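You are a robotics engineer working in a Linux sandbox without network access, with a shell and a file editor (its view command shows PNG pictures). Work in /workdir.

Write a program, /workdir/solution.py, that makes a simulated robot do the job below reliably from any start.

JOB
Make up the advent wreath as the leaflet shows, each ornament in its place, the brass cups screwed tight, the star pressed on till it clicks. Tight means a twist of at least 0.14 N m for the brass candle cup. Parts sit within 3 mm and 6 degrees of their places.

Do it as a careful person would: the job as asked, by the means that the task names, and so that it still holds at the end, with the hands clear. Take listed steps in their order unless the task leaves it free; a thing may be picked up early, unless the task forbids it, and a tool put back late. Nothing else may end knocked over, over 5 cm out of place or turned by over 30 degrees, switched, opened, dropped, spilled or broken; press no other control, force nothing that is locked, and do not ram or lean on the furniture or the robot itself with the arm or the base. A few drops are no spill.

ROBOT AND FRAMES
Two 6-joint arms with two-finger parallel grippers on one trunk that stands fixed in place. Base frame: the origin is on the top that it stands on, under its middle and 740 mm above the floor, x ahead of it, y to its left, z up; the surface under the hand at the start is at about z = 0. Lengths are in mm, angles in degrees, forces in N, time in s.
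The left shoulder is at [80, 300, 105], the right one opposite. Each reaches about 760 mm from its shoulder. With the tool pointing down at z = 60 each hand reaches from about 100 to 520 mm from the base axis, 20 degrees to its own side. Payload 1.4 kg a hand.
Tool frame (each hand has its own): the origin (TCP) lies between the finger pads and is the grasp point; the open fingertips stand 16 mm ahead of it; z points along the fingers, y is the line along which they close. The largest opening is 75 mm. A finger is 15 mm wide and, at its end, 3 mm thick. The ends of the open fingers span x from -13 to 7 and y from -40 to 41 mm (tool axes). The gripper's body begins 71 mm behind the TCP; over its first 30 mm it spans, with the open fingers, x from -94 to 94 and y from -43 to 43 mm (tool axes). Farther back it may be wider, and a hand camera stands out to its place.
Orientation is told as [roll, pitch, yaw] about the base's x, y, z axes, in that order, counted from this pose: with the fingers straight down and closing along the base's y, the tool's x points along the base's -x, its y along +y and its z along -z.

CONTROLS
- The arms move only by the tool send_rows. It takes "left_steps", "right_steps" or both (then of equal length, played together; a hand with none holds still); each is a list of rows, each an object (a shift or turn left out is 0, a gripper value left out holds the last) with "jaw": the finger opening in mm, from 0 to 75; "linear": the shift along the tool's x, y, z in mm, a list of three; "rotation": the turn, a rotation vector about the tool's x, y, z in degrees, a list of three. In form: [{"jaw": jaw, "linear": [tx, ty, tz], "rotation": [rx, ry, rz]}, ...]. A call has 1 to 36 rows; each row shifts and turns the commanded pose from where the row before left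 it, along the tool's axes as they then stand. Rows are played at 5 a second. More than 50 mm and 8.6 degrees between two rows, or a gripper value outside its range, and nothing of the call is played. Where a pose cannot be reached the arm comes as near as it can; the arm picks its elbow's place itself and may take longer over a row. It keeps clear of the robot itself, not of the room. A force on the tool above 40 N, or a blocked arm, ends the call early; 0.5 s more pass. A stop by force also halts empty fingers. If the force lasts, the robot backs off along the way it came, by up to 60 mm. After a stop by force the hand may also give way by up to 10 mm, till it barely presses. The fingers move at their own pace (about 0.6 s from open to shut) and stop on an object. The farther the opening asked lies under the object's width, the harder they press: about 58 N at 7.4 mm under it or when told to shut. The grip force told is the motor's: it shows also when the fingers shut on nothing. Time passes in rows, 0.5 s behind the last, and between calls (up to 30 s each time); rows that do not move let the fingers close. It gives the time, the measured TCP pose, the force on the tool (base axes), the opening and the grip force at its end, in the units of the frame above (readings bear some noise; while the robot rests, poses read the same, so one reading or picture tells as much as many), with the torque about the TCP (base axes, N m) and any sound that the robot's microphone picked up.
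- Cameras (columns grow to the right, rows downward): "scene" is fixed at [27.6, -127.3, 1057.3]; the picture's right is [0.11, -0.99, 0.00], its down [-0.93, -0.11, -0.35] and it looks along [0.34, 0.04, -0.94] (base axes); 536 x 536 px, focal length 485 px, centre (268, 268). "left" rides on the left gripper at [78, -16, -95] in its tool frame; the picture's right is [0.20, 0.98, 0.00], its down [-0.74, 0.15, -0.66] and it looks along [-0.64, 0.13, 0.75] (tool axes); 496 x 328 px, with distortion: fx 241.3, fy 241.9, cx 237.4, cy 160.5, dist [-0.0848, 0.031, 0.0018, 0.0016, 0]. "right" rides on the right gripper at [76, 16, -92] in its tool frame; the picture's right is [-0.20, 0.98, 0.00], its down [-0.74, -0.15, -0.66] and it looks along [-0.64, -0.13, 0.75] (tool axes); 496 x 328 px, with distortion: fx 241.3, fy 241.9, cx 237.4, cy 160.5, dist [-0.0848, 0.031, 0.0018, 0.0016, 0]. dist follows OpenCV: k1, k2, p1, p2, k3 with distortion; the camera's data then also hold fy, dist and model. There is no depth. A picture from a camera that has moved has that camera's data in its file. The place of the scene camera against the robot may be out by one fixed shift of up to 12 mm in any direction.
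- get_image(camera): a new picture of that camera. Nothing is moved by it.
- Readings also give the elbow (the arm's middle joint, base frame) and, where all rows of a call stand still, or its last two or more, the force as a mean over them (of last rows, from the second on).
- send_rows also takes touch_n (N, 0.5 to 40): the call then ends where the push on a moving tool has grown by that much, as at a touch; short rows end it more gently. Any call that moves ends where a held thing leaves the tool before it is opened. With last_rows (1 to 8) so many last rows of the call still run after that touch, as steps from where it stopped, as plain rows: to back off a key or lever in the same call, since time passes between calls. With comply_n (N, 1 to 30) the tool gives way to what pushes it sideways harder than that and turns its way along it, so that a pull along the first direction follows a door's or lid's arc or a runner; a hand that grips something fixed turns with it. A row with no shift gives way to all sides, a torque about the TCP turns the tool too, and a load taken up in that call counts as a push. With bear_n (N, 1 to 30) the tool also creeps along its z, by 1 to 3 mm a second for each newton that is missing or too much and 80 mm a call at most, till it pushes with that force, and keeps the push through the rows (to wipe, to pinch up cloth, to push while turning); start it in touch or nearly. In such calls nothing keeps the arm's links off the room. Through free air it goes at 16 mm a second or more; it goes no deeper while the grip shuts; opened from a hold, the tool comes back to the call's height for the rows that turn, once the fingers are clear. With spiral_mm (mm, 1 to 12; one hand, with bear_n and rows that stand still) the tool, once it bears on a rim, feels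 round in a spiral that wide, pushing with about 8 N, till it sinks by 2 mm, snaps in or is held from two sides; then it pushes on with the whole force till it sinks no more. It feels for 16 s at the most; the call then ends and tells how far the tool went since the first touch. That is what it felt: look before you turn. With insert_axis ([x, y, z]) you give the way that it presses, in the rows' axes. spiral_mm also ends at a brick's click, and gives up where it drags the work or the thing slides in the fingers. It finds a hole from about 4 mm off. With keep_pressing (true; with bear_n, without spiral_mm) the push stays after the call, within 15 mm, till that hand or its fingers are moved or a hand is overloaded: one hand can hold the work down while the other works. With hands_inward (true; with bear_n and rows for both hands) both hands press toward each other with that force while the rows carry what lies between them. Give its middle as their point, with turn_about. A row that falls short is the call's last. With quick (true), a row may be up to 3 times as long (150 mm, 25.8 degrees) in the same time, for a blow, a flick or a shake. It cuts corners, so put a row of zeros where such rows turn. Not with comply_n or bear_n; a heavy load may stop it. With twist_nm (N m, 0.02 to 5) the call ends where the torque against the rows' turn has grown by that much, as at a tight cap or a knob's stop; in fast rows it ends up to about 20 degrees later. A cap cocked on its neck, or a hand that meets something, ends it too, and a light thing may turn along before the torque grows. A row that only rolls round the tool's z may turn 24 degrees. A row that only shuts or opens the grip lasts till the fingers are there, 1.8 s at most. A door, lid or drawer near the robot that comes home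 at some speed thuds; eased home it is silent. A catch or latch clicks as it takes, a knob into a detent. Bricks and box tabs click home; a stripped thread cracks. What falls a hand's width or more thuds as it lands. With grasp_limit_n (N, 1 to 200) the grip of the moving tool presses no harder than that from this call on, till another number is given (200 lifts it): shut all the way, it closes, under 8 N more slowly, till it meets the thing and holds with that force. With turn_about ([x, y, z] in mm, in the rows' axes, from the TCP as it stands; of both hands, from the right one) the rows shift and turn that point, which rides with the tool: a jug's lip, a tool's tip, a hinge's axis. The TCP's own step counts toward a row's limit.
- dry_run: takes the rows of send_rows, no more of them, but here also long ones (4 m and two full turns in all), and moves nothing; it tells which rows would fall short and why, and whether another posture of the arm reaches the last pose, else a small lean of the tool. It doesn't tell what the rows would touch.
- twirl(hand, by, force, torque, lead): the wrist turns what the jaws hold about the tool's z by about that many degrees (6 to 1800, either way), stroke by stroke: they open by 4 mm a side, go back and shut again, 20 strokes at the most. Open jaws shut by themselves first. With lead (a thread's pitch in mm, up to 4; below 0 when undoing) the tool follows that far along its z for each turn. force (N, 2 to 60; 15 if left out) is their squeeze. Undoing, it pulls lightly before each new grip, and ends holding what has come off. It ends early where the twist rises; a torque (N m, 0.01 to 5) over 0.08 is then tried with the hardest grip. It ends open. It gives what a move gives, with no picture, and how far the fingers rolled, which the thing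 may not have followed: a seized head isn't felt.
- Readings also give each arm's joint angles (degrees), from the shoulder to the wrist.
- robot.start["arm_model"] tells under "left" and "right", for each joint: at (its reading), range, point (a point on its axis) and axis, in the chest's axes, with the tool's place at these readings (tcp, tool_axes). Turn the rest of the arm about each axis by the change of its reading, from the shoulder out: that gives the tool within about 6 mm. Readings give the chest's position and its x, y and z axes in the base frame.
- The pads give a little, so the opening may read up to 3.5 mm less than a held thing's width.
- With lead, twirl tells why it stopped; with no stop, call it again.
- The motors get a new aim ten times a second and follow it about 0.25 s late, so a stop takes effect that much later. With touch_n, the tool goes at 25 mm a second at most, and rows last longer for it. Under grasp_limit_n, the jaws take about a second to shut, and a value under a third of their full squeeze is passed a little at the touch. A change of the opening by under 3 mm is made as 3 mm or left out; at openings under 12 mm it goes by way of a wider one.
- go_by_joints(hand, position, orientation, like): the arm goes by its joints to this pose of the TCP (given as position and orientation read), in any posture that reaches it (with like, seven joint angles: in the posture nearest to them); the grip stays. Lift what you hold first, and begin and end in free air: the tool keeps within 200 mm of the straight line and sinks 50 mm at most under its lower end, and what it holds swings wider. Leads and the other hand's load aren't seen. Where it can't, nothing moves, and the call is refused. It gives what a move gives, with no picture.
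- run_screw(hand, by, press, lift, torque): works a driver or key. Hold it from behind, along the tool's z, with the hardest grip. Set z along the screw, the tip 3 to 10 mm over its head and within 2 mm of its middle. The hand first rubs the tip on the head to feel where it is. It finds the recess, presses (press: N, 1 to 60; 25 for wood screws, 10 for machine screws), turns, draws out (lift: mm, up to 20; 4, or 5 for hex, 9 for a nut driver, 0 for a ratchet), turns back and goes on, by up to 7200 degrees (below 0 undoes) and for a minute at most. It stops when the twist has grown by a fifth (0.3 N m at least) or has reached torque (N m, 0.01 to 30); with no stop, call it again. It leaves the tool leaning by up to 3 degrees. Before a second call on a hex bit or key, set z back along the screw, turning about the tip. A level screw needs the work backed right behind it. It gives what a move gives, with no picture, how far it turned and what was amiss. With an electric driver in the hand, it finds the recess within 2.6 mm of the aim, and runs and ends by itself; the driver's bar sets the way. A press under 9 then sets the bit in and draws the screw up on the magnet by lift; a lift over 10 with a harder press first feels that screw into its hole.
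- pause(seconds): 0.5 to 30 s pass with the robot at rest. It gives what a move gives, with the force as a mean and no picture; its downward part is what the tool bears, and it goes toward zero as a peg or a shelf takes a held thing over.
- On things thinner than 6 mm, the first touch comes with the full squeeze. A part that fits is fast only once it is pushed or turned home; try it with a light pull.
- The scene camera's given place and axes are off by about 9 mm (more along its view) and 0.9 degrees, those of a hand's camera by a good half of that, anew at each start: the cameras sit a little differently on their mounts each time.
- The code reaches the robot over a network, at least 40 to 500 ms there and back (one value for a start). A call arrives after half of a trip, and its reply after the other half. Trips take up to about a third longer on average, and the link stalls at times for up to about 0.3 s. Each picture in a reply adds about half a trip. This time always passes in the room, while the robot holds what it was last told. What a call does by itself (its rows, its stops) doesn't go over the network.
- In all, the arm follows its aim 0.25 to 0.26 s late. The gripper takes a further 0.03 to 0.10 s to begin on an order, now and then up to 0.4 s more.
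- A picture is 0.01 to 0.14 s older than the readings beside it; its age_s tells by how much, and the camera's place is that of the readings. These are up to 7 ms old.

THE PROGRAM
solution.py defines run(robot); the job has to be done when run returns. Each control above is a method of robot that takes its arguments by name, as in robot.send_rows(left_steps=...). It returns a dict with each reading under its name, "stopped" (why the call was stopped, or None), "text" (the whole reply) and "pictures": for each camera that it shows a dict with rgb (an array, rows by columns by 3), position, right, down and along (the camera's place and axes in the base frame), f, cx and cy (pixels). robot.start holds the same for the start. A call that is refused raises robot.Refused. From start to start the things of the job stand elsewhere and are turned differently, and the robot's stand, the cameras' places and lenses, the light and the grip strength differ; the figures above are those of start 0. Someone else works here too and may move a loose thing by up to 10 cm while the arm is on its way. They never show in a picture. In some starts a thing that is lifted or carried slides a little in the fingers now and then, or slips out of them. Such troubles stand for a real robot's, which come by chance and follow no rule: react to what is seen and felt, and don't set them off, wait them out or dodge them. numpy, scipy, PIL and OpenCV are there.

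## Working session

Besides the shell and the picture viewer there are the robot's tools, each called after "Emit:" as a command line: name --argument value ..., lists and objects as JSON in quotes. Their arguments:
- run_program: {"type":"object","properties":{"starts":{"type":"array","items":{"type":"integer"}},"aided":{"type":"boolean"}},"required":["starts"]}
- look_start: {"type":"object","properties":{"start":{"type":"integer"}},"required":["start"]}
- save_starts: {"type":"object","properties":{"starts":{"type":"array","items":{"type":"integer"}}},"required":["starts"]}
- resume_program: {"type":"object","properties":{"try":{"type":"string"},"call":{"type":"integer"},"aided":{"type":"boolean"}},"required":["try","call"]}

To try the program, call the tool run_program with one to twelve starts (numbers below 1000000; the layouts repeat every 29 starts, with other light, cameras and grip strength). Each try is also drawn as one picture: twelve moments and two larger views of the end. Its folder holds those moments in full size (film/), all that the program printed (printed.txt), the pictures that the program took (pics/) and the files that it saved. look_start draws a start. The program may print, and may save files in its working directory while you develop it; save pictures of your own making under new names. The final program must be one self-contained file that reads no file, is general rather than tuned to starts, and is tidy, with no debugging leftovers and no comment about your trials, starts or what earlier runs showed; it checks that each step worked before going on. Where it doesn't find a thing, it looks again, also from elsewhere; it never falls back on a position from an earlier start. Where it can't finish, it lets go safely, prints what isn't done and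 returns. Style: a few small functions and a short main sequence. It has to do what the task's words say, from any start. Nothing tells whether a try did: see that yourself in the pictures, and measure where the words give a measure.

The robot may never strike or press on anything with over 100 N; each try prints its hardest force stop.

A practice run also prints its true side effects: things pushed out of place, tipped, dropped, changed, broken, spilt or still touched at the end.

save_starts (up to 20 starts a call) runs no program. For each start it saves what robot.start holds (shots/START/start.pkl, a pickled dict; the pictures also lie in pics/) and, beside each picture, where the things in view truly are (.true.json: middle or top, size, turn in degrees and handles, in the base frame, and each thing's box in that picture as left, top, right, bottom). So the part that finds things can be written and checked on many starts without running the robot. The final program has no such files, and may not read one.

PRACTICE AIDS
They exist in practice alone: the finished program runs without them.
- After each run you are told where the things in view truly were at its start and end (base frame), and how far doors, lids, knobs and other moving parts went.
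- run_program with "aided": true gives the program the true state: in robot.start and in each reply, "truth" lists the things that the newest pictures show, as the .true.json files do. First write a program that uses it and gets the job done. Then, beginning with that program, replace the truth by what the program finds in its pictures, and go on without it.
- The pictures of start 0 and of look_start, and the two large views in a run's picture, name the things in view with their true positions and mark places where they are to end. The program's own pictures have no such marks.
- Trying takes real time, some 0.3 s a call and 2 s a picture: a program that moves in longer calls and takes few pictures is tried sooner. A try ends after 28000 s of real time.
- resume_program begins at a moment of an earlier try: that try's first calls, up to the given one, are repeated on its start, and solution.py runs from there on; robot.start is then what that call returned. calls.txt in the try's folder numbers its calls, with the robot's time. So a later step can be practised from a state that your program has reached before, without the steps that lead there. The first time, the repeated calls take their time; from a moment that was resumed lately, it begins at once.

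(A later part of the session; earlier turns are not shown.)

```bash
cd /workdir; ls; ls src dev runs; wc -l src/* dev/*.py; cat solution.py
```

```text
dev
pics
runs
shots
solution.py
src
start0
view
dev:
V_005_start10.pkl
V_005_start21.pkl
V_005_start4.pkl
__pycache__
an0.py
armlib.py
cal0.py
cal1.py
cal2.py
cal3.py
cal4.py
cal5.py
cal6.py
col0.py
cr1.py
crops.py
edge0.py
exp.py
fing0.py
fit0.py
fr0.py
gam0.py
hm0.py
hook.py
jt0.py
jt1.py
jt2.py
kin.py
mont.py
obs.pkl
offline.py
pics.py
shp.py
shp2.py
tile.py
tips0.py

runs:
002_start1
004_start0
005_start10
005_start21
005_start4
006_start1
006_start21
006_start23
007_start21
008_start33
008_start50
009_start50
010_start21
011_start21
012_start21
013_start21

src:
__pycache__
a_geometry.py
b_arm.py
c_wreath.py
d_shapes.py
e_plan.py
      0 src/__pycache__
    176 src/a_geometry.py
    155 src/b_arm.py
    113 src/c_wreath.py
    170 src/d_shapes.py
    180 src/e_plan.py
     12 dev/an0.py
     38 dev/armlib.py
     71 dev/cal0.py
     41 dev/cal1.py
     25 dev/cal2.py
     35 dev/cal3.py
     39 dev/cal4.py
     16 dev/cal5.py
     13 dev/cal6.py
     16 dev/col0.py
      9 dev/cr1.py
     26 dev/crops.py
     11 dev/edge0.py
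     96 dev/exp.py
     21 dev/fing0.py
     27 dev/fit0.py
     21 dev/fr0.py
     11 dev/gam0.py
     13 dev/hm0.py
     39 dev/hook.py
     19 dev/jt0.py
      7 dev/jt1.py
     13 dev/jt2.py
     34 dev/kin.py
     13 dev/mont.py
     13 dev/offline.py
      3 dev/pics.py
     52 dev/shp.py
     17 dev/shp2.py
     14 dev/tile.py
     23 dev/tips0.py
   1582 total
import sys;sys.path.insert(0,'/workdir/dev')
from exp import *
def run(robot):
    w=begin(robot);L,R=w.arms;rob=w.rob
    cups=[p for p in w.parts if p.kind=='cup']
    c=max(cups,key=lambda p:best_grip(w,L,p,p.pose,0)[1])
    pick(w,L,c,0)
    seat=3;h,_=best_grip(w,L,c,compose(w.wreath,(SEATS[seat],LEVEL)),0,roll=-80)
    def foot(): return compose(inverse(w.wreath),compose(L.pose,L.held[1]))[0]-SEATS[seat]
    def rep(tag):
        v=look(w,L,tag);r=L.reply;say(tag,'foot',foot(),'f',r['left_ft_force'],r['left_ft_torque'],'w',L.width,'roll %.0f'%L.q[5],tr(w,'cup',L.pose[0]),tr(w,'wreath base')['centre'],tr(w,'wreath base')['yaw'],r['stopped'],[ (k,x) for k,x in r.items() if 'sound' in k or 'hear' in k]);return v
    travel(w,L,over(w,L,seat,h,40));v=look(w,L,'over');track(w,v);inhand(w,L,v)
    L.move(over(w,L,seat,h,12));v=look(w,L,'over');track(w,v);inhand(w,L,v);w.h=h;save(w,rob)
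    for k in range(5):
        L.follow(L.run_up(over(w,L,seat,h,-3),18),free=False);v=rep('down');track(w,v);inhand(w,L,v);say(foot())
        if foot()[2]<4.3:break
    else: return
    save(w,rob)
    off=np.r_[foot()[:2],0]
    for k in range(4):
        L.follow([L.joints(shifted(over(w,L,seat,a,-3),off)) for a in np.linspace(h,h-45,9)[1:]],free=False);h-=45;rep('turned')
    w.h=h;save(w,rob)
    L.set_jaw(36);rep('open')wc: src/__pycache__: Is a directory
```

```bash
cd /workdir; cat src/a_geometry.py src/b_arm.py
```

```text
"""Makes up the advent wreath of the leaflet: cups, fir and star, picks, candles.

Lengths are in mm and angles in degrees. A pose is a pair (position, rotation matrix).
"""
import itertools

import cv2
import numpy as np
from scipy import ndimage
from scipy.optimize import least_squares
from scipy.sparse.csgraph import dijkstra
from scipy.spatial.transform import Rotation

UP = np.array([0., 0., 1.])


class Trouble(Exception):
    """A step did not work out; the caller may look again and retry."""


# ---------------------------------------------------------------- geometry

def unit(v):
    v = np.asarray(v, float)
    return v / np.maximum(np.linalg.norm(v, axis=-1, keepdims=True), 1e-9)


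def norm(v):
    return np.linalg.norm(v, axis=-1)


def spin(axis, degrees):
    """Rotation about the x, y or z axis (0, 1, 2); an array of angles gives a stack."""
    a = np.radians(degrees)
    i, j = (axis + 1) % 3, (axis + 2) % 3
    R = np.zeros(np.shape(a) + (3, 3))
    R[..., axis, axis] = 1
    R[..., i, i] = R[..., j, j] = np.cos(a)
    R[..., j, i] = np.sin(a)
    R[..., i, j] = -np.sin(a)
    return R


def turn(vector):
    return cv2.Rodrigues(np.radians(np.asarray(vector, float)))[0]


def turn_of(R):
    return Rotation.from_matrix(R).as_rotvec(degrees=True)


def angle(a, b):
    return np.degrees(np.arccos(np.clip(unit(a) @ unit(b), -1, 1)))


def bearing(v):
    return np.degrees(np.arctan2(v[..., 1], v[..., 0]))


def wrap(degrees, period=360):
    return (degrees + period / 2) % period - period / 2


def swing(a, b):
    """The smallest rotation that takes direction a to direction b."""
    return turn(unit(np.cross(a, b) + [1e-12, 0, 0]) * angle(a, b))


def compose(a, b):
    return a[0] + (a[1] @ np.asarray(b[0])[..., None])[..., 0], a[1] @ b[1]


def inverse(a):
    return -a[1].T @ a[0], a[1].T


def shifted(pose, by):
    return pose[0] + by, pose[1]


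def blend(a, b, share):
    return a[0] + (b[0] - a[0]) * share, a[1] @ turn(turn_of(a[1].T @ b[1]) * share)


def tool_axes(yaw, lean=0., side=0.):
    """Fingers down, leaning forward (away from the hand's camera) by lean."""
    return spin(2, yaw) @ spin(1, -lean) @ spin(0, side) @ np.diag([-1., 1., -1.])


# ---------------------------------------------------------------- kinematics

JOINT_LOW = np.array([-120., -80., 25., -88., -88., -118.])
JOINT_HIGH = np.array([120., 110., 170., 88., 88., 118.])
WRIST_TO_TCP = np.array([44., 0., 166.3])


def links(root, q):
    """Elbow, wrist hinge, wrist centre and tool pose for joint angles q (or a stack of them)."""
    q = np.asarray(q, float)
    R = spin(2, q[..., 0])
    shoulder = root + R @ [20., 0., 0.]
    R = R @ spin(1, q[..., 1])
    elbow = shoulder + R @ [0., 0., 264.]
    R = R @ spin(1, q[..., 2])
    hinge = elbow + R @ [-60., 0., 245.]
    R = R @ spin(1, q[..., 3])
    wrist = hinge + R @ [0., 0., 74.]
    R = R @ spin(0, q[..., 4]) @ spin(2, q[..., 5])
    return elbow, hinge, wrist, (wrist + R @ WRIST_TO_TCP, R)


def forward(root, q):
    return links(root, q)[3]


def backward(root, pose):
    """Joint angles for a tool pose (or a stack); beyond reach the elbow comes out straighter than it can be."""
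    w = pose[0] - pose[1] @ WRIST_TO_TCP - root
    yaw = bearing(w)
    M = spin(2, -yaw) @ pose[1]
    side = -np.degrees(np.arcsin(np.clip(M[..., 1, 2], -1, 1)))
    pitch = (np.degrees(np.arctan2(M[..., 0, 2], M[..., 2, 2])) + 30) % 360 - 30
    roll = bearing((spin(0, -side) @ spin(1, -pitch) @ M)[..., 0])
    out = norm(w[..., :2]) - 20 - 74 * np.sin(np.radians(pitch))
    high = w[..., 2] - 74 * np.cos(np.radians(pitch))
    upper, fore = 264., np.hypot(60, 245)
    bend = np.arccos(np.clip((out ** 2 + high ** 2 - upper ** 2 - fore ** 2) / (2 * upper * fore), -1, 1))
    shoulder = np.degrees(np.arctan2(out, high) - np.arctan2(fore * np.sin(bend), upper + fore * np.cos(bend)))
    elbow = np.degrees(bend + np.arctan2(60, 245))
    return np.stack([yaw, shoulder, elbow, pitch - shoulder - elbow, side, roll], -1)


def joint_room(q):
    return np.minimum(q - JOINT_LOW, JOINT_HIGH - q).min(axis=-1)


# ---------------------------------------------------------------- pictures

class View:
    """A hand camera's picture with the camera's pose."""

    def __init__(self, picture, pose):
        self.rgb = np.asarray(picture["rgb"])
        self.pose = pose
        self.focal = np.array([picture["f"], picture.get("fy", picture["f"])])
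        self.middle = np.array([picture["cx"], picture["cy"]]) - 0.5
        self.dist = np.array(picture.get("dist", np.zeros(5)), float)

    def project(self, points, pose=None):
        eye, R = pose or self.pose
        local = (points - eye[..., None, :]) @ R if eye.ndim > 1 else (points - eye) @ R
        depth = np.maximum(local[..., 2], 1e-3)
        x, y = np.clip(local[..., 0] / depth, -2, 2), np.clip(local[..., 1] / depth, -2, 2)
        k1, k2, p1, p2, _ = self.dist
        r2 = x * x + y * y
        k = 1 + r2 * (k1 + r2 * k2)
        bent = [x * k + 2 * p1 * x * y + p2 * (r2 + 2 * x * x), y * k + p1 * (r2 + 2 * y * y) + 2 * p2 * x * y]
        return np.stack(bent, -1) * self.focal + self.middle

    def rays(self, pixels):
        flat = (np.asarray(pixels, float) - self.middle) / self.focal
        flat = cv2.undistortPoints(flat.reshape(-1, 1, 2), np.eye(3), self.dist).reshape(-1, 2)
        return unit(np.c_[flat, np.ones(len(flat))]) @ self.pose[1].T

    def on_level(self, pixels, z):
        rays = self.rays(pixels)
        return self.pose[0] + rays * ((z - self.pose[0][2]) / np.minimum(rays[:, 2], -1e-3))[:, None]

    def shows(self, pixels, margin=0):
        size = np.array(self.rgb.shape[1::-1])
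        return np.all((pixels >= margin) & (pixels <= size - 1 - margin), axis=-1)

    def sees(self, pixels, margin=0):
        """Which pixels lie in the picture and are not covered by the gripper."""
        column, row = np.moveaxis(np.clip(pixels.round().astype(int), 0, np.array(self.rgb.shape[1::-1]) - 1), -1, 0)
        return self.shows(pixels, margin) & (self.covered[row, column] == 0)
from a_geometry import *
# ---------------------------------------------------------------- the arms

DEAD_BAND = np.array([0.21, 0.48, 0.50, 0.35, 0.36, 0.31])   # command minus reading in a moving joint
BACKLASH = np.array([0.14, 0., 0., 0., 0.06, 0.06])          # reading minus true angle in a moving joint
HOME = np.array([0., -12., 88., 76., 0., 0.])
FINGER = np.array([(16.5, -3, 3), (-1, -16, 5), (-13, -25.5, 7.5), (-49, -55, 23), (-71, -76, 24)])   # z, front x, thickness


def nominal_mount(sign):
    along = unit([-0.643, 0.133 * sign, 0.754])
    right = unit(np.cross([0, 0, 1], along)) * -1
    return np.array([78., -16. * sign, -94.7]), np.c_[right, np.cross(along, right), along]


def hand_mask(view, mount, jaw):
    """Where the gripper covers its own camera's picture."""
    pieces = [list(itertools.product((-94, 8), (-50, 50), (-63, -90)))]
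    pieces += [[(x, side * (jaw / 2 + y), z) for z, front, thick in ends for x in (front, 6.5) for y in (0, thick)]
               for side in (-1, 1) for ends in zip(FINGER, FINGER[1:])]
    mask = np.zeros(view.rgb.shape[:2], np.uint8)
    for corners in pieces:
        cv2.fillConvexPoly(mask, cv2.convexHull(view.project(np.array(corners), mount).round().astype(np.int32)), 1)
    return cv2.dilate(mask, np.ones((3, 3)))


class Arm:
    """One arm, moved in true poses: its readings are corrected by calibrated joint offsets and root."""

    def __init__(self, robot, side):
        self.robot, self.side = robot, side
        self.sign = 1 if side == "left" else -1
        self.root = self.read_root = np.array([60., 300. * self.sign, 105.])
        self.offsets = np.zeros(6)
        self.sag = np.zeros(6)
        self.lag = np.zeros(6)
        self.mount = nominal_mount(self.sign)
        self.held = None
        self.read_q = None
        self.take(robot.start)
        self.command = forward(self.read_root, self.read_q)

    def take(self, reply):
        roll, pitch, yaw = reply[self.side + "_orientation"]
        pose = np.array(reply[self.side + "_position"], float), tool_axes(yaw, -pitch, roll)
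        q = backward(self.read_root, pose)
        if self.read_q is not None:
            self.lag = np.clip(self.lag + q - self.read_q, -BACKLASH, BACKLASH)
        self.read_q = q
        self.width = reply[self.side + "_grip_width"]
        self.reply = reply

    @property
    def q(self):
        return self.read_q - self.lag + self.offsets

    @property
    def pose(self):
        return forward(self.root, self.q)

    def joints(self, pose):
        return backward(self.root, pose)

    def room(self, q):
        """Degrees left to the nearest joint limit."""
        return np.minimum(joint_room(q - self.offsets), joint_room(q) + 2)

    def send(self, rows, **options):
        """Plays rows and keeps track of the commanded pose. Tells whether they ran to their end."""
        try:
            self.take(self.robot.send_rows(**{self.side + "_steps": rows}, **options))
        except self.robot.Refused as refusal:
            raise Trouble(f"the {self.side} arm refused: {refusal}")
        whole = not (self.reply["stopped"] or "out of reach" in self.reply["text"])
        for row in rows:
            self.command = compose(self.command, (row.get("linear", np.zeros(3)), turn(row.get("rotation", [0, 0, 0]))))
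        if not whole or "bear_n" in options or "comply_n" in options:
            self.command = forward(self.read_root, self.read_q)
        return whole

    def rows(self, commands):
        """Rows that take the command through these joint angles, rounded as the robot rounds them."""
        rows, command = [], self.command
        for pose in zip(*forward(self.read_root, np.array(commands))):
            shift, rotation = compose(inverse(command), pose)
            rows.append({"linear": shift.round(1).tolist(), "rotation": turn_of(rotation).round(2).tolist()})
            command = compose(command, (rows[-1]["linear"], turn(rows[-1]["rotation"])))
        return rows

    def follow(self, path, jaw=None, still=0, free=True, **options):
        """Runs through true joint angles, leading each joint by its friction's dead band."""
        path = np.vstack([self.q, path])
        slack, lag, commands = backward(self.read_root, self.command) - self.sag - self.read_q, self.lag, []
        for before, q in zip(path, path[1:]):
            slack = np.clip(slack + 4 * (q - before), -DEAD_BAND, DEAD_BAND)
            lag = np.clip(lag + 2 * (q - before), -BACKLASH, BACKLASH)
            commands.append(q - self.offsets + lag + slack + self.sag)
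        commands += commands[-1:] * still
        for first in range(0, len(commands), 36):
            rows = self.rows(commands[first:first + 36])
            if jaw is not None:
                rows[0]["jaw"] = float(jaw)
            if not self.send(rows, **options):
                return False
        if free:
            self.sag += 0.25 * np.clip(path[-1] - self.q, -1.5, 1.5)
        return True

    def line(self, goal, step=20., start=None):
        """Joint angles along the straight way to a pose."""
        start = start or self.pose
        count = int(np.ceil(max(norm(goal[0] - start[0]) / step, norm(turn_of(start[1].T @ goal[1])) / 6, 1)))
        return np.array([self.joints(blend(start, goal, i / count)) for i in range(1, count + 1)])

    def sweep(self, start, goal):
        """Joint angles along the even way between two postures, in steps that fit a row."""
        for count in itertools.count(1):
            path = np.linspace(start, goal, count + 1)
            places, turns = forward(self.root, path)
            cosine = (np.einsum("nij,nij->n", turns[1:], turns[:-1]) - 1) / 2
            if norm(np.diff(places, axis=0)).max() < 32 and cosine.min() > np.cos(np.radians(6.5)):
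                return path[1:]

    def run_up(self, goal, rise=8.):
        """Joint angles that go up and come down to a pose with every joint sliding: small steps only stick."""
        q = self.joints(goal)
        start = self.joints(shifted(goal, rise * UP)) + [0.4, 0, 0, 0, 0.6, 0.6]
        return np.vstack([self.sweep(self.q, start), np.linspace(start, q, 4)])

    def settle(self, goal, within=1., tries=3):
        for _ in range(tries):
            if norm((goal[0] - self.pose[0]) * [1, 1, 0.6]) < within:
                break
            self.follow(self.run_up(goal))

    def move(self, goal, step=20., within=None, **options):
        """Moves straight; with within, corrects until the tool is that near."""
        path = self.line(goal, step)
        if self.room(path[-1]) < 0.5:
            raise Trouble(f"the {self.side} arm cannot reach there")
        arrived = self.follow(path, **options)
        if arrived and within:
            self.settle(goal, within)
        return arrived

    def set_jaw(self, width, force=None):
        options = {"grasp_limit_n": force} if force else {}
        self.send([{"jaw": float(width)}, {}], **options)

    def look(self):
        picture = self.robot.get_image(camera=self.side)["pictures"][self.side]
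        view = View(picture, compose(self.pose, self.mount))
        view.arm, view.joints, view.covered = self, self.read_q - self.lag, hand_mask(view, self.mount, self.width)
        view.width = self.width  #DEV
        return view
```

```bash
cd /workdir; cat src/c_wreath.py src/d_shapes.py
```

```text
from b_arm import *
# ---------------------------------------------------------------- the wreath as a landmark

WREATH_TOP, WREATH_RADIUS, PITCH_RADIUS, STUD_HEIGHT = 35., 116., 74., 6.
IS_STUD = np.array([0, 1, 0, 1, 0, 1, 0, 1, 0])
SEATS = np.vstack([spin(2, 45. * np.arange(8)) @ [PITCH_RADIUS, 0, 0], [0, 0, 0]])   # 0 is opposite the bow
MARKS = SEATS + np.outer(IS_STUD, UP) * STUD_HEIGHT / 2
FINGERTIPS = np.array([[4.3, -39., 15.1], [4.3, 39., 15.1]])   # apexes of the open fingers in the pictures


def wreath_pose(x, y, yaw):
    return np.array([x, y, WREATH_TOP]), spin(2, yaw)


def find_marks(rgb):
    """Small dark holes and brass studs on a bright ground, as rows of column, row, is-stud."""
    blue = cv2.GaussianBlur(rgb[..., 2].astype(np.float32), (0, 0), 0.6)
    ground = cv2.morphologyEx(blue, cv2.MORPH_CLOSE, cv2.getStructuringElement(cv2.MORPH_ELLIPSE, (35, 35)))
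    count, labels, stats, _ = cv2.connectedComponentsWithStats((blue < 0.6 * ground).astype(np.uint8))
    marks = []
    for i in range(1, count):
        x, y, w, h, area = stats[i]
        inside = min(x, y, rgb.shape[1] - x - w, rgb.shape[0] - y - h) >= 4
        if not (inside and 6 <= area <= 900 and area > 0.5 * w * h and max(w, h) < 4.5 * min(w, h)):
            continue
        box = np.s_[y - 4:y + h + 4, x - 4:x + w + 4]
        spot = labels[box] == i
        near = ndimage.binary_dilation(spot, iterations=2)
        ring = ndimage.binary_dilation(spot, iterations=4) & ~near
        dim, bright = np.percentile(blue[box][ring], [5, 50])
        if dim < 0.75 * bright or bright < 70:
            continue
        weight = np.clip((0.9 * bright - blue[box]) / max(0.9 * bright - np.median(blue[box][spot]), 1), 0, 1) * near
        weight[ndimage.binary_erosion(ndimage.binary_fill_holes(spot))] = 1
        row, column = ndimage.center_of_mass(weight + 1e-6 * spot)
        tint = rgb[box][spot].mean(0) / rgb[box][ring].mean(0)
        marks.append((column + x - 4, row + y - 4, tint[0] > 1.6 * tint[2]))
    return np.array(marks, float).reshape(-1, 3)


def match_marks(view, yaw):
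    """Finds the pattern of holes and studs anywhere in a view. Gives its rough pose, or None."""
    marks = find_marks(view.rgb)
    points = view.on_level(marks[:, :2], WREATH_TOP + 1) if len(marks) else np.zeros((0, 3))
    near = norm(points - view.pose[0]) < 600
    marks, seen = marks[near], points[near, 0] + 1j * points[near, 1]
    model = (MARKS[:, 0] + 1j * MARKS[:, 1]) * np.exp(1j * np.radians(yaw))
    best, found = 4.4, None
    for i, j in itertools.combinations(range(len(seen)), 2):
        for a, b in itertools.product(*(np.flatnonzero(IS_STUD == marks[k, 2]) for k in (i, j))):
            factor = (model[a] - model[b]) / (seen[i] - seen[j])
            if not (0.7 < abs(factor) < 1.4 and abs(np.angle(factor, deg=True)) <= 45):
                continue
            miss = abs(((seen - seen[i]) * factor + model[a])[:, None] - model) + 100 * (marks[:, 2:] != IS_STUD)
            score = np.maximum(0, 1 - (miss.min(0) / 14) ** 2).sum()
            if score > best:
                ids = np.flatnonzero(miss.min(0) < 14)
                middle = seen[i] - model[a] / factor
                best, found = score, (middle.real, middle.imag, yaw - np.angle(factor, deg=True))
                view.marks = ids, marks[miss.argmin(0)[ids], :2]
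    return found


def find_fingertips(views):
    """Pixels of the two open fingertips, from the dark shape that all views share."""
    grey = np.percentile([cv2.cvtColor(v.rgb, cv2.COLOR_RGB2GRAY) for v in views], 80, axis=0).astype(np.float32)
    view, mount = views[0], views[0].arm.mount
    pixels = view.project(FINGERTIPS, mount)
    tips = []
    for (u, v), ahead in zip(pixels.astype(int), unit(view.project(FINGERTIPS + UP, mount) - pixels)):
        patch = cv2.resize(grey[v - 32:v + 40, u - 36:u + 36], None, fx=4, fy=4, interpolation=cv2.INTER_CUBIC)
        labels, _ = ndimage.label(patch < np.percentile(patch, [4, 70]).mean())
        finger = np.argwhere(labels == np.bincount(labels[-1], minlength=2)[1:].argmax() + 1)[:, ::-1]
        finger = (finger + 0.5) / 4 - 0.5 + [u - 36, v - 32]
        tips.append(finger[finger @ ahead > (finger @ ahead).max() - 3].mean(0))
    return np.array(tips)


def calibrate(arms, views, guess, tips=None):
    """Fits the arms' joint offsets, camera mounts and roots, and the wreath, to the marks seen. Gives x, y, yaw."""
    def model(arm, own):
        place, axes = nominal_mount(arm.sign)
        return own[:6], (place + own[6:9], turn(own[9:12]) @ axes), arm.read_root + own[12:]

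    def misses(x):
        wreath = wreath_pose(*x[:3])
        marks = MARKS @ wreath[1].T + wreath[0]
        owns, play = x[3:3 + 15 * len(arms)].reshape(-1, 15), x[3 + 15 * len(arms):].reshape(-1, 3)
        out = [play.ravel() / 0.6, (owns / [2, 1, 1, 4, 4, 4, 6, 6, 6, 0.4, 0.4, 0.4, 9, 7, 5]).ravel()]
        for arm, own in zip(arms, owns):
            offsets, mount, root = model(arm, own)
            for view, shift in zip(views, play):
                if view.arm is arm:
                    camera = shifted(compose(forward(root, view.joints + offsets), mount), shift)
                    out.append((view.project(marks[view.marks[0]], camera) - view.marks[1]).ravel() / 0.25)
            if tips:
                out.append((views[0].project(FINGERTIPS, mount) - tips[arm]).ravel() / 0.5)
        return np.concatenate(out)

    x = least_squares(misses, np.r_[guess, np.zeros(15 * len(arms) + 3 * len(views))], method="lm").x
    x = least_squares(misses, x, loss="soft_l1", f_scale=2, x_scale="jac", max_nfev=10).x
    for arm, own in zip(arms, x[3:3 + 15 * len(arms)].reshape(-1, 15)):
        arm.offsets, arm.mount, arm.root = model(arm, own)
    for view in views:
        view.pose = compose(forward(view.arm.root, view.joints + view.arm.offsets), view.arm.mount)
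    calibrate.rms = np.sqrt(np.mean(misses(x) ** 2))  #DEV
    return x[:3]


def viewing_pose(arm, target, yaw, lean, side, distance):
    """The tool pose that shows a point in the part of the picture clear of the fingers."""
    axes = tool_axes(yaw, lean, side)
    return target - axes @ (unit([-0.42, 0.1 * arm.sign, 0.9]) * distance + arm.mount[0]), axes
from c_wreath import *
# ---------------------------------------------------------------- shapes and colours of the parts


def lathe(*rings):
    """Corner points of a convex body of revolution, from (height, radius) pairs."""
    around = spin(2, np.arange(0, 360, 15.))[:, :, 0]
    return np.vstack([around * radius + height * UP for height, radius in rings])


def ball(height, radius):
    return lathe(*[(height + radius * np.sin(a), radius * np.cos(a)) for a in np.radians(np.arange(-90, 91, 15))])


def star_points(height, outer, inner, half):
    """The five arms of the star, which stands in the x-z plane."""
    outline = [spin(1, 36. * k) @ (UP * (inner if k % 2 else outer)) + height * UP for k in range(10)]
    arms = [[outline[k - 1], outline[k], outline[k + 1], outline[(k + 5) % 10]] for k in range(0, 10, 2)]
    return [np.vstack([np.array(arm) + [0, y, 0] for y in (-half, half)]) for arm in arms]


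STEM = [("wood", lathe((0, 3), (1, 4), (17.6, 4)), 0), ("green", lathe((17.6, 8), (25.6, 8)), 0)]
# Each part is a list of convex pieces: colour, corner points above the part's foot, roughness.
SHAPES = {
    "cup": [("gold", lathe((0, 12), (9, 12)), 0), ("gold", lathe((9, 19), (10.2, 19)), 0),
            ("gold", lathe((10.2, 13.5), (29.7, 13.3), (30, 13)), 0)],
    "candle": [("red", lathe((0, 10.5), (84, 10.5), (93, 1)), 0)],
    "fir": [("wood", lathe((0, 4.5), (1, 5.5), (17.6, 5.5)), 0), ("wood", lathe((17.6, 10.7), (28, 10.7)), 0),
            ("green", lathe((28.2, 22), (30.2, 23), (48, 12.6)), 0), ("green", lathe((48, 17.8), (50, 17.8), (67.5, 9.9)), 0),
            ("green", lathe((67.5, 12.8), (69.5, 12.8), (87.3, 6.9)), 0), ("green", lathe((87.3, 7.9), (106, 6.5)), 0),
            ("wood", lathe((106, 2.5), (113, 2.5), (114, 1.5)), 0)],
    "star": [("gold", lathe((0, 7), (10, 7)), 0)] + [("gold", arm, 0) for arm in star_points(18, 18, 8.5, 4)],
    "blue": STEM + [("blue", ball(41, 15), 0)],
    "gold": STEM + [("gold", ball(41, 15), 0)],
    "cone": STEM + [("cone", lathe((24, 8), (29, 14), (37, 16), (46, 14), (55, 10), (61, 5)), 1.5)],
    "rose": STEM + [("pink", lathe((26, 7), (31, 13), (39, 17), (45, 13), (48, 6)), 2)],
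}


def colour_masks(view):
    """Where each of the parts' colours shows in a view."""
    if not hasattr(view, "masks"):
        rgb = view.rgb.astype(np.float32)
        high, low = rgb.max(2), rgb.min(2)
        greys = rgb[(high - low < 0.22 * high) & (high > 90) & (high < 250)]
        view.balanced = rgb * 0.6 / (np.median(greys, axis=0) if len(greys) else 150)
        hue, sat, val = cv2.split(cv2.cvtColor(cv2.GaussianBlur(view.balanced, (0, 0), 0.6), cv2.COLOR_RGB2HSV))
        hue = wrap(hue - 120) + 120
        warm = (hue > 17) & (hue < 58)
        glare = warm & (val > 0.88) & (sat > 0.2)
        view.masks = {
            "gold": warm & (sat > 0.52) & (val > 0.07) | glare,
            "wood": warm & (sat > 0.2) & (sat < 0.62) & (val > 0.2),
            "red": (hue > -10) & (hue < 8) & (sat > 0.4) & (val > 0.2),
            "pink": (hue > -35) & (hue < -4) & (sat > 0.22) & (sat < 0.62) & (val > 0.1),
            "blue": (hue > 205) & (hue < 245) & (sat > 0.42) & (val > 0.15),
            "green": (hue > 95) & (hue < 170) & (sat > 0.25) & (val > 0.06),
            "cone": (hue > -5) & (hue < 40) & (sat > 0.25) & (val < 0.3) | (val < 0.075),
        }
    return view.masks


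def hulls(view, shape, pose):
    """For each piece the corner points of its outline: in the part's frame and in the picture."""
    out = []
    for _, points, _ in shape:
        pixels = view.project(points @ pose[1].T + pose[0])
        corners = cv2.convexHull(pixels.astype(np.float32), returnPoints=False)[:, 0]
        out.append((points[corners], pixels[corners]))
    return out


def outward(pixels):
    sides = np.roll(pixels, -1, axis=0) - pixels
    return unit(np.c_[sides[:, 1], -sides[:, 0]]), norm(sides)


def outline(view, shape, pose):
    """Evenly spread points of a part's silhouette: piece, point, pixel and outward normal."""
    pieces = hulls(view, shape, pose)
    sides = [outward(pixels) for _, pixels in pieces]
    for i, ((points, pixels), (normals, lengths)) in enumerate(zip(pieces, sides)):
        ends = np.cumsum(lengths)
        along = np.linspace(0, ends[-1], int(np.clip(ends[-1] / 1.5, 8, 150)), endpoint=False)
        side = np.minimum(np.searchsorted(ends, along, side="right"), len(ends) - 1)
        share = (1 - (ends[side] - along) / np.maximum(lengths[side], 1e-6))[:, None]
        spots = points[side] * (1 - share) + np.roll(points, -1, axis=0)[side] * share
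        at = view.project(spots @ pose[1].T + pose[0])
        free = view.sees(at, 4)
        for j, ((_, other), (other_normals, _)) in enumerate(zip(pieces, sides)):
            if j != i:
                free &= ((at + normals[side]) @ other_normals.T - (other * other_normals).sum(1)).max(1) > 0.5
        yield i, spots[free], at[free], normals[side][free]


def sample(image, pixels):
    pixels = pixels.astype(np.float32)
    return cv2.remap(image, pixels[..., 0], pixels[..., 1], cv2.INTER_LINEAR, borderMode=cv2.BORDER_REPLICATE)


def find_edges(view, colour, pixels, normals, reach):
    """How far along each normal the colour ends, to a fraction of a pixel; NaN where it is not seen to."""
    masks = colour_masks(view)
    steps = np.arange(-reach - 2, reach + 2.1, 1.)
    inside = sample(masks[colour].astype(np.float32), pixels[:, None] + normals[:, None] * steps[:, None]) > 0.5
    ends = inside[:, :-3] & inside[:, 1:-2] & ~inside[:, 2:-1] & ~inside[:, 3:]
    places = steps[1:-2] + 0.5
    shift = places[np.where(ends, abs(places), 99).argmin(1)]
    across = np.arange(-2.75, 3, 0.5)
    line = pixels[:, None] + normals[:, None] * (shift[:, None] + across)[..., None]
    colours = sample(view.balanced, line) ** 2.2
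    contrast = colours[:, :2].mean(1) - colours[:, -2:].mean(1)
    share = np.einsum("nkc,nc->nk", colours - colours[:, -2:].mean(1, keepdims=True), contrast)
    share = np.clip((share / np.maximum(norm(contrast) ** 2, 1e-6)[:, None] - 0.5) * 1.6 + 0.5, 0, 1)
    good = ends.any(1) & (norm(contrast) > 0.015) & view.sees(line[:, 2:-2], 1).all(1)
    return np.where(good, shift + share.sum(1) * 0.5 - 2.75, np.nan)


def edge_points(view, shape, pose, reach):
    """Silhouette points with the edges found near them: points, pixels, normals, spreads in pixels."""
    found = [np.zeros((0, 8))]
    scale = view.focal[0] / norm(pose[0] - view.pose[0])
    for i, points, pixels, normals in outline(view, shape, pose):
        colour, _, rough = shape[i]
        if len(points):
            shift = find_edges(view, colour, pixels, normals, max(reach, int(2 * rough * scale)))
            spread = np.full(len(points), 0.7 + 3 * rough * scale)
            found.append(np.c_[points, pixels + normals * shift[:, None], normals, spread][~np.isnan(shift)])
    found = np.vstack(found)
    return found[:, :3], found[:, 3:5], found[:, 5:7], found[:, 7]


def refine(misses, pose, rounds=3):
    """Gauss-Newton on a pose; misses(pose) gives the residuals."""
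    def moved(step):
        return pose[0] + step[:3], turn(step[3:]) @ pose[1]

    for _ in range(rounds):
        now = misses(pose)
        slopes = np.stack([(misses(moved(step)) - now) / 0.01 for step in np.eye(6) * 0.01], 1)
        pose = moved(-np.linalg.solve(slopes.T @ slopes + 1e-3 * np.eye(6), slopes.T @ now))
    return pose


def fit_part(views, shape, pose, prior, reaches=(12, 8, 5, 3, 2, 2)):
    """Moves a part's pose until its silhouette lies on the edges in the views."""
    for reach in reaches:
        edges = [(view, *edge_points(view, shape, pose, reach)) for view in views]

        def gaps(at):
            return [((view.project(points @ at[1].T + at[0]) - pixels) * normals).sum(1)
                    for view, points, pixels, normals, _ in edges]

        for _ in range(2):
            weights = [min(1, 3 / reach) / np.hypot(edge[4], gap * 2 / reach) for edge, gap in zip(edges, gaps(pose))]
            pose = refine(lambda at: np.concatenate([*map(without_bloom, gaps(at), weights), prior(at)]), pose, 1)
    return pose


def without_bloom(gaps, weights, bloom=0.25):
    """Weighted gaps, less the share that an outline seen a little too fat or thin accounts for."""
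    total = weights @ weights + 1e-9
    return weights * (gaps - (1 - 1 / np.sqrt(1 + total * bloom ** 2)) * (weights ** 2 @ gaps) / total)


def near_pose(pose, shift, tilt, twist=30.):
    """A prior that holds a pose near this one; shift may differ by axis."""
    def prior(at):
        return np.r_[(at[0] - pose[0]) / shift, turn_of(pose[1].T @ at[1]) / [tilt, tilt, twist]]
    return prior
```

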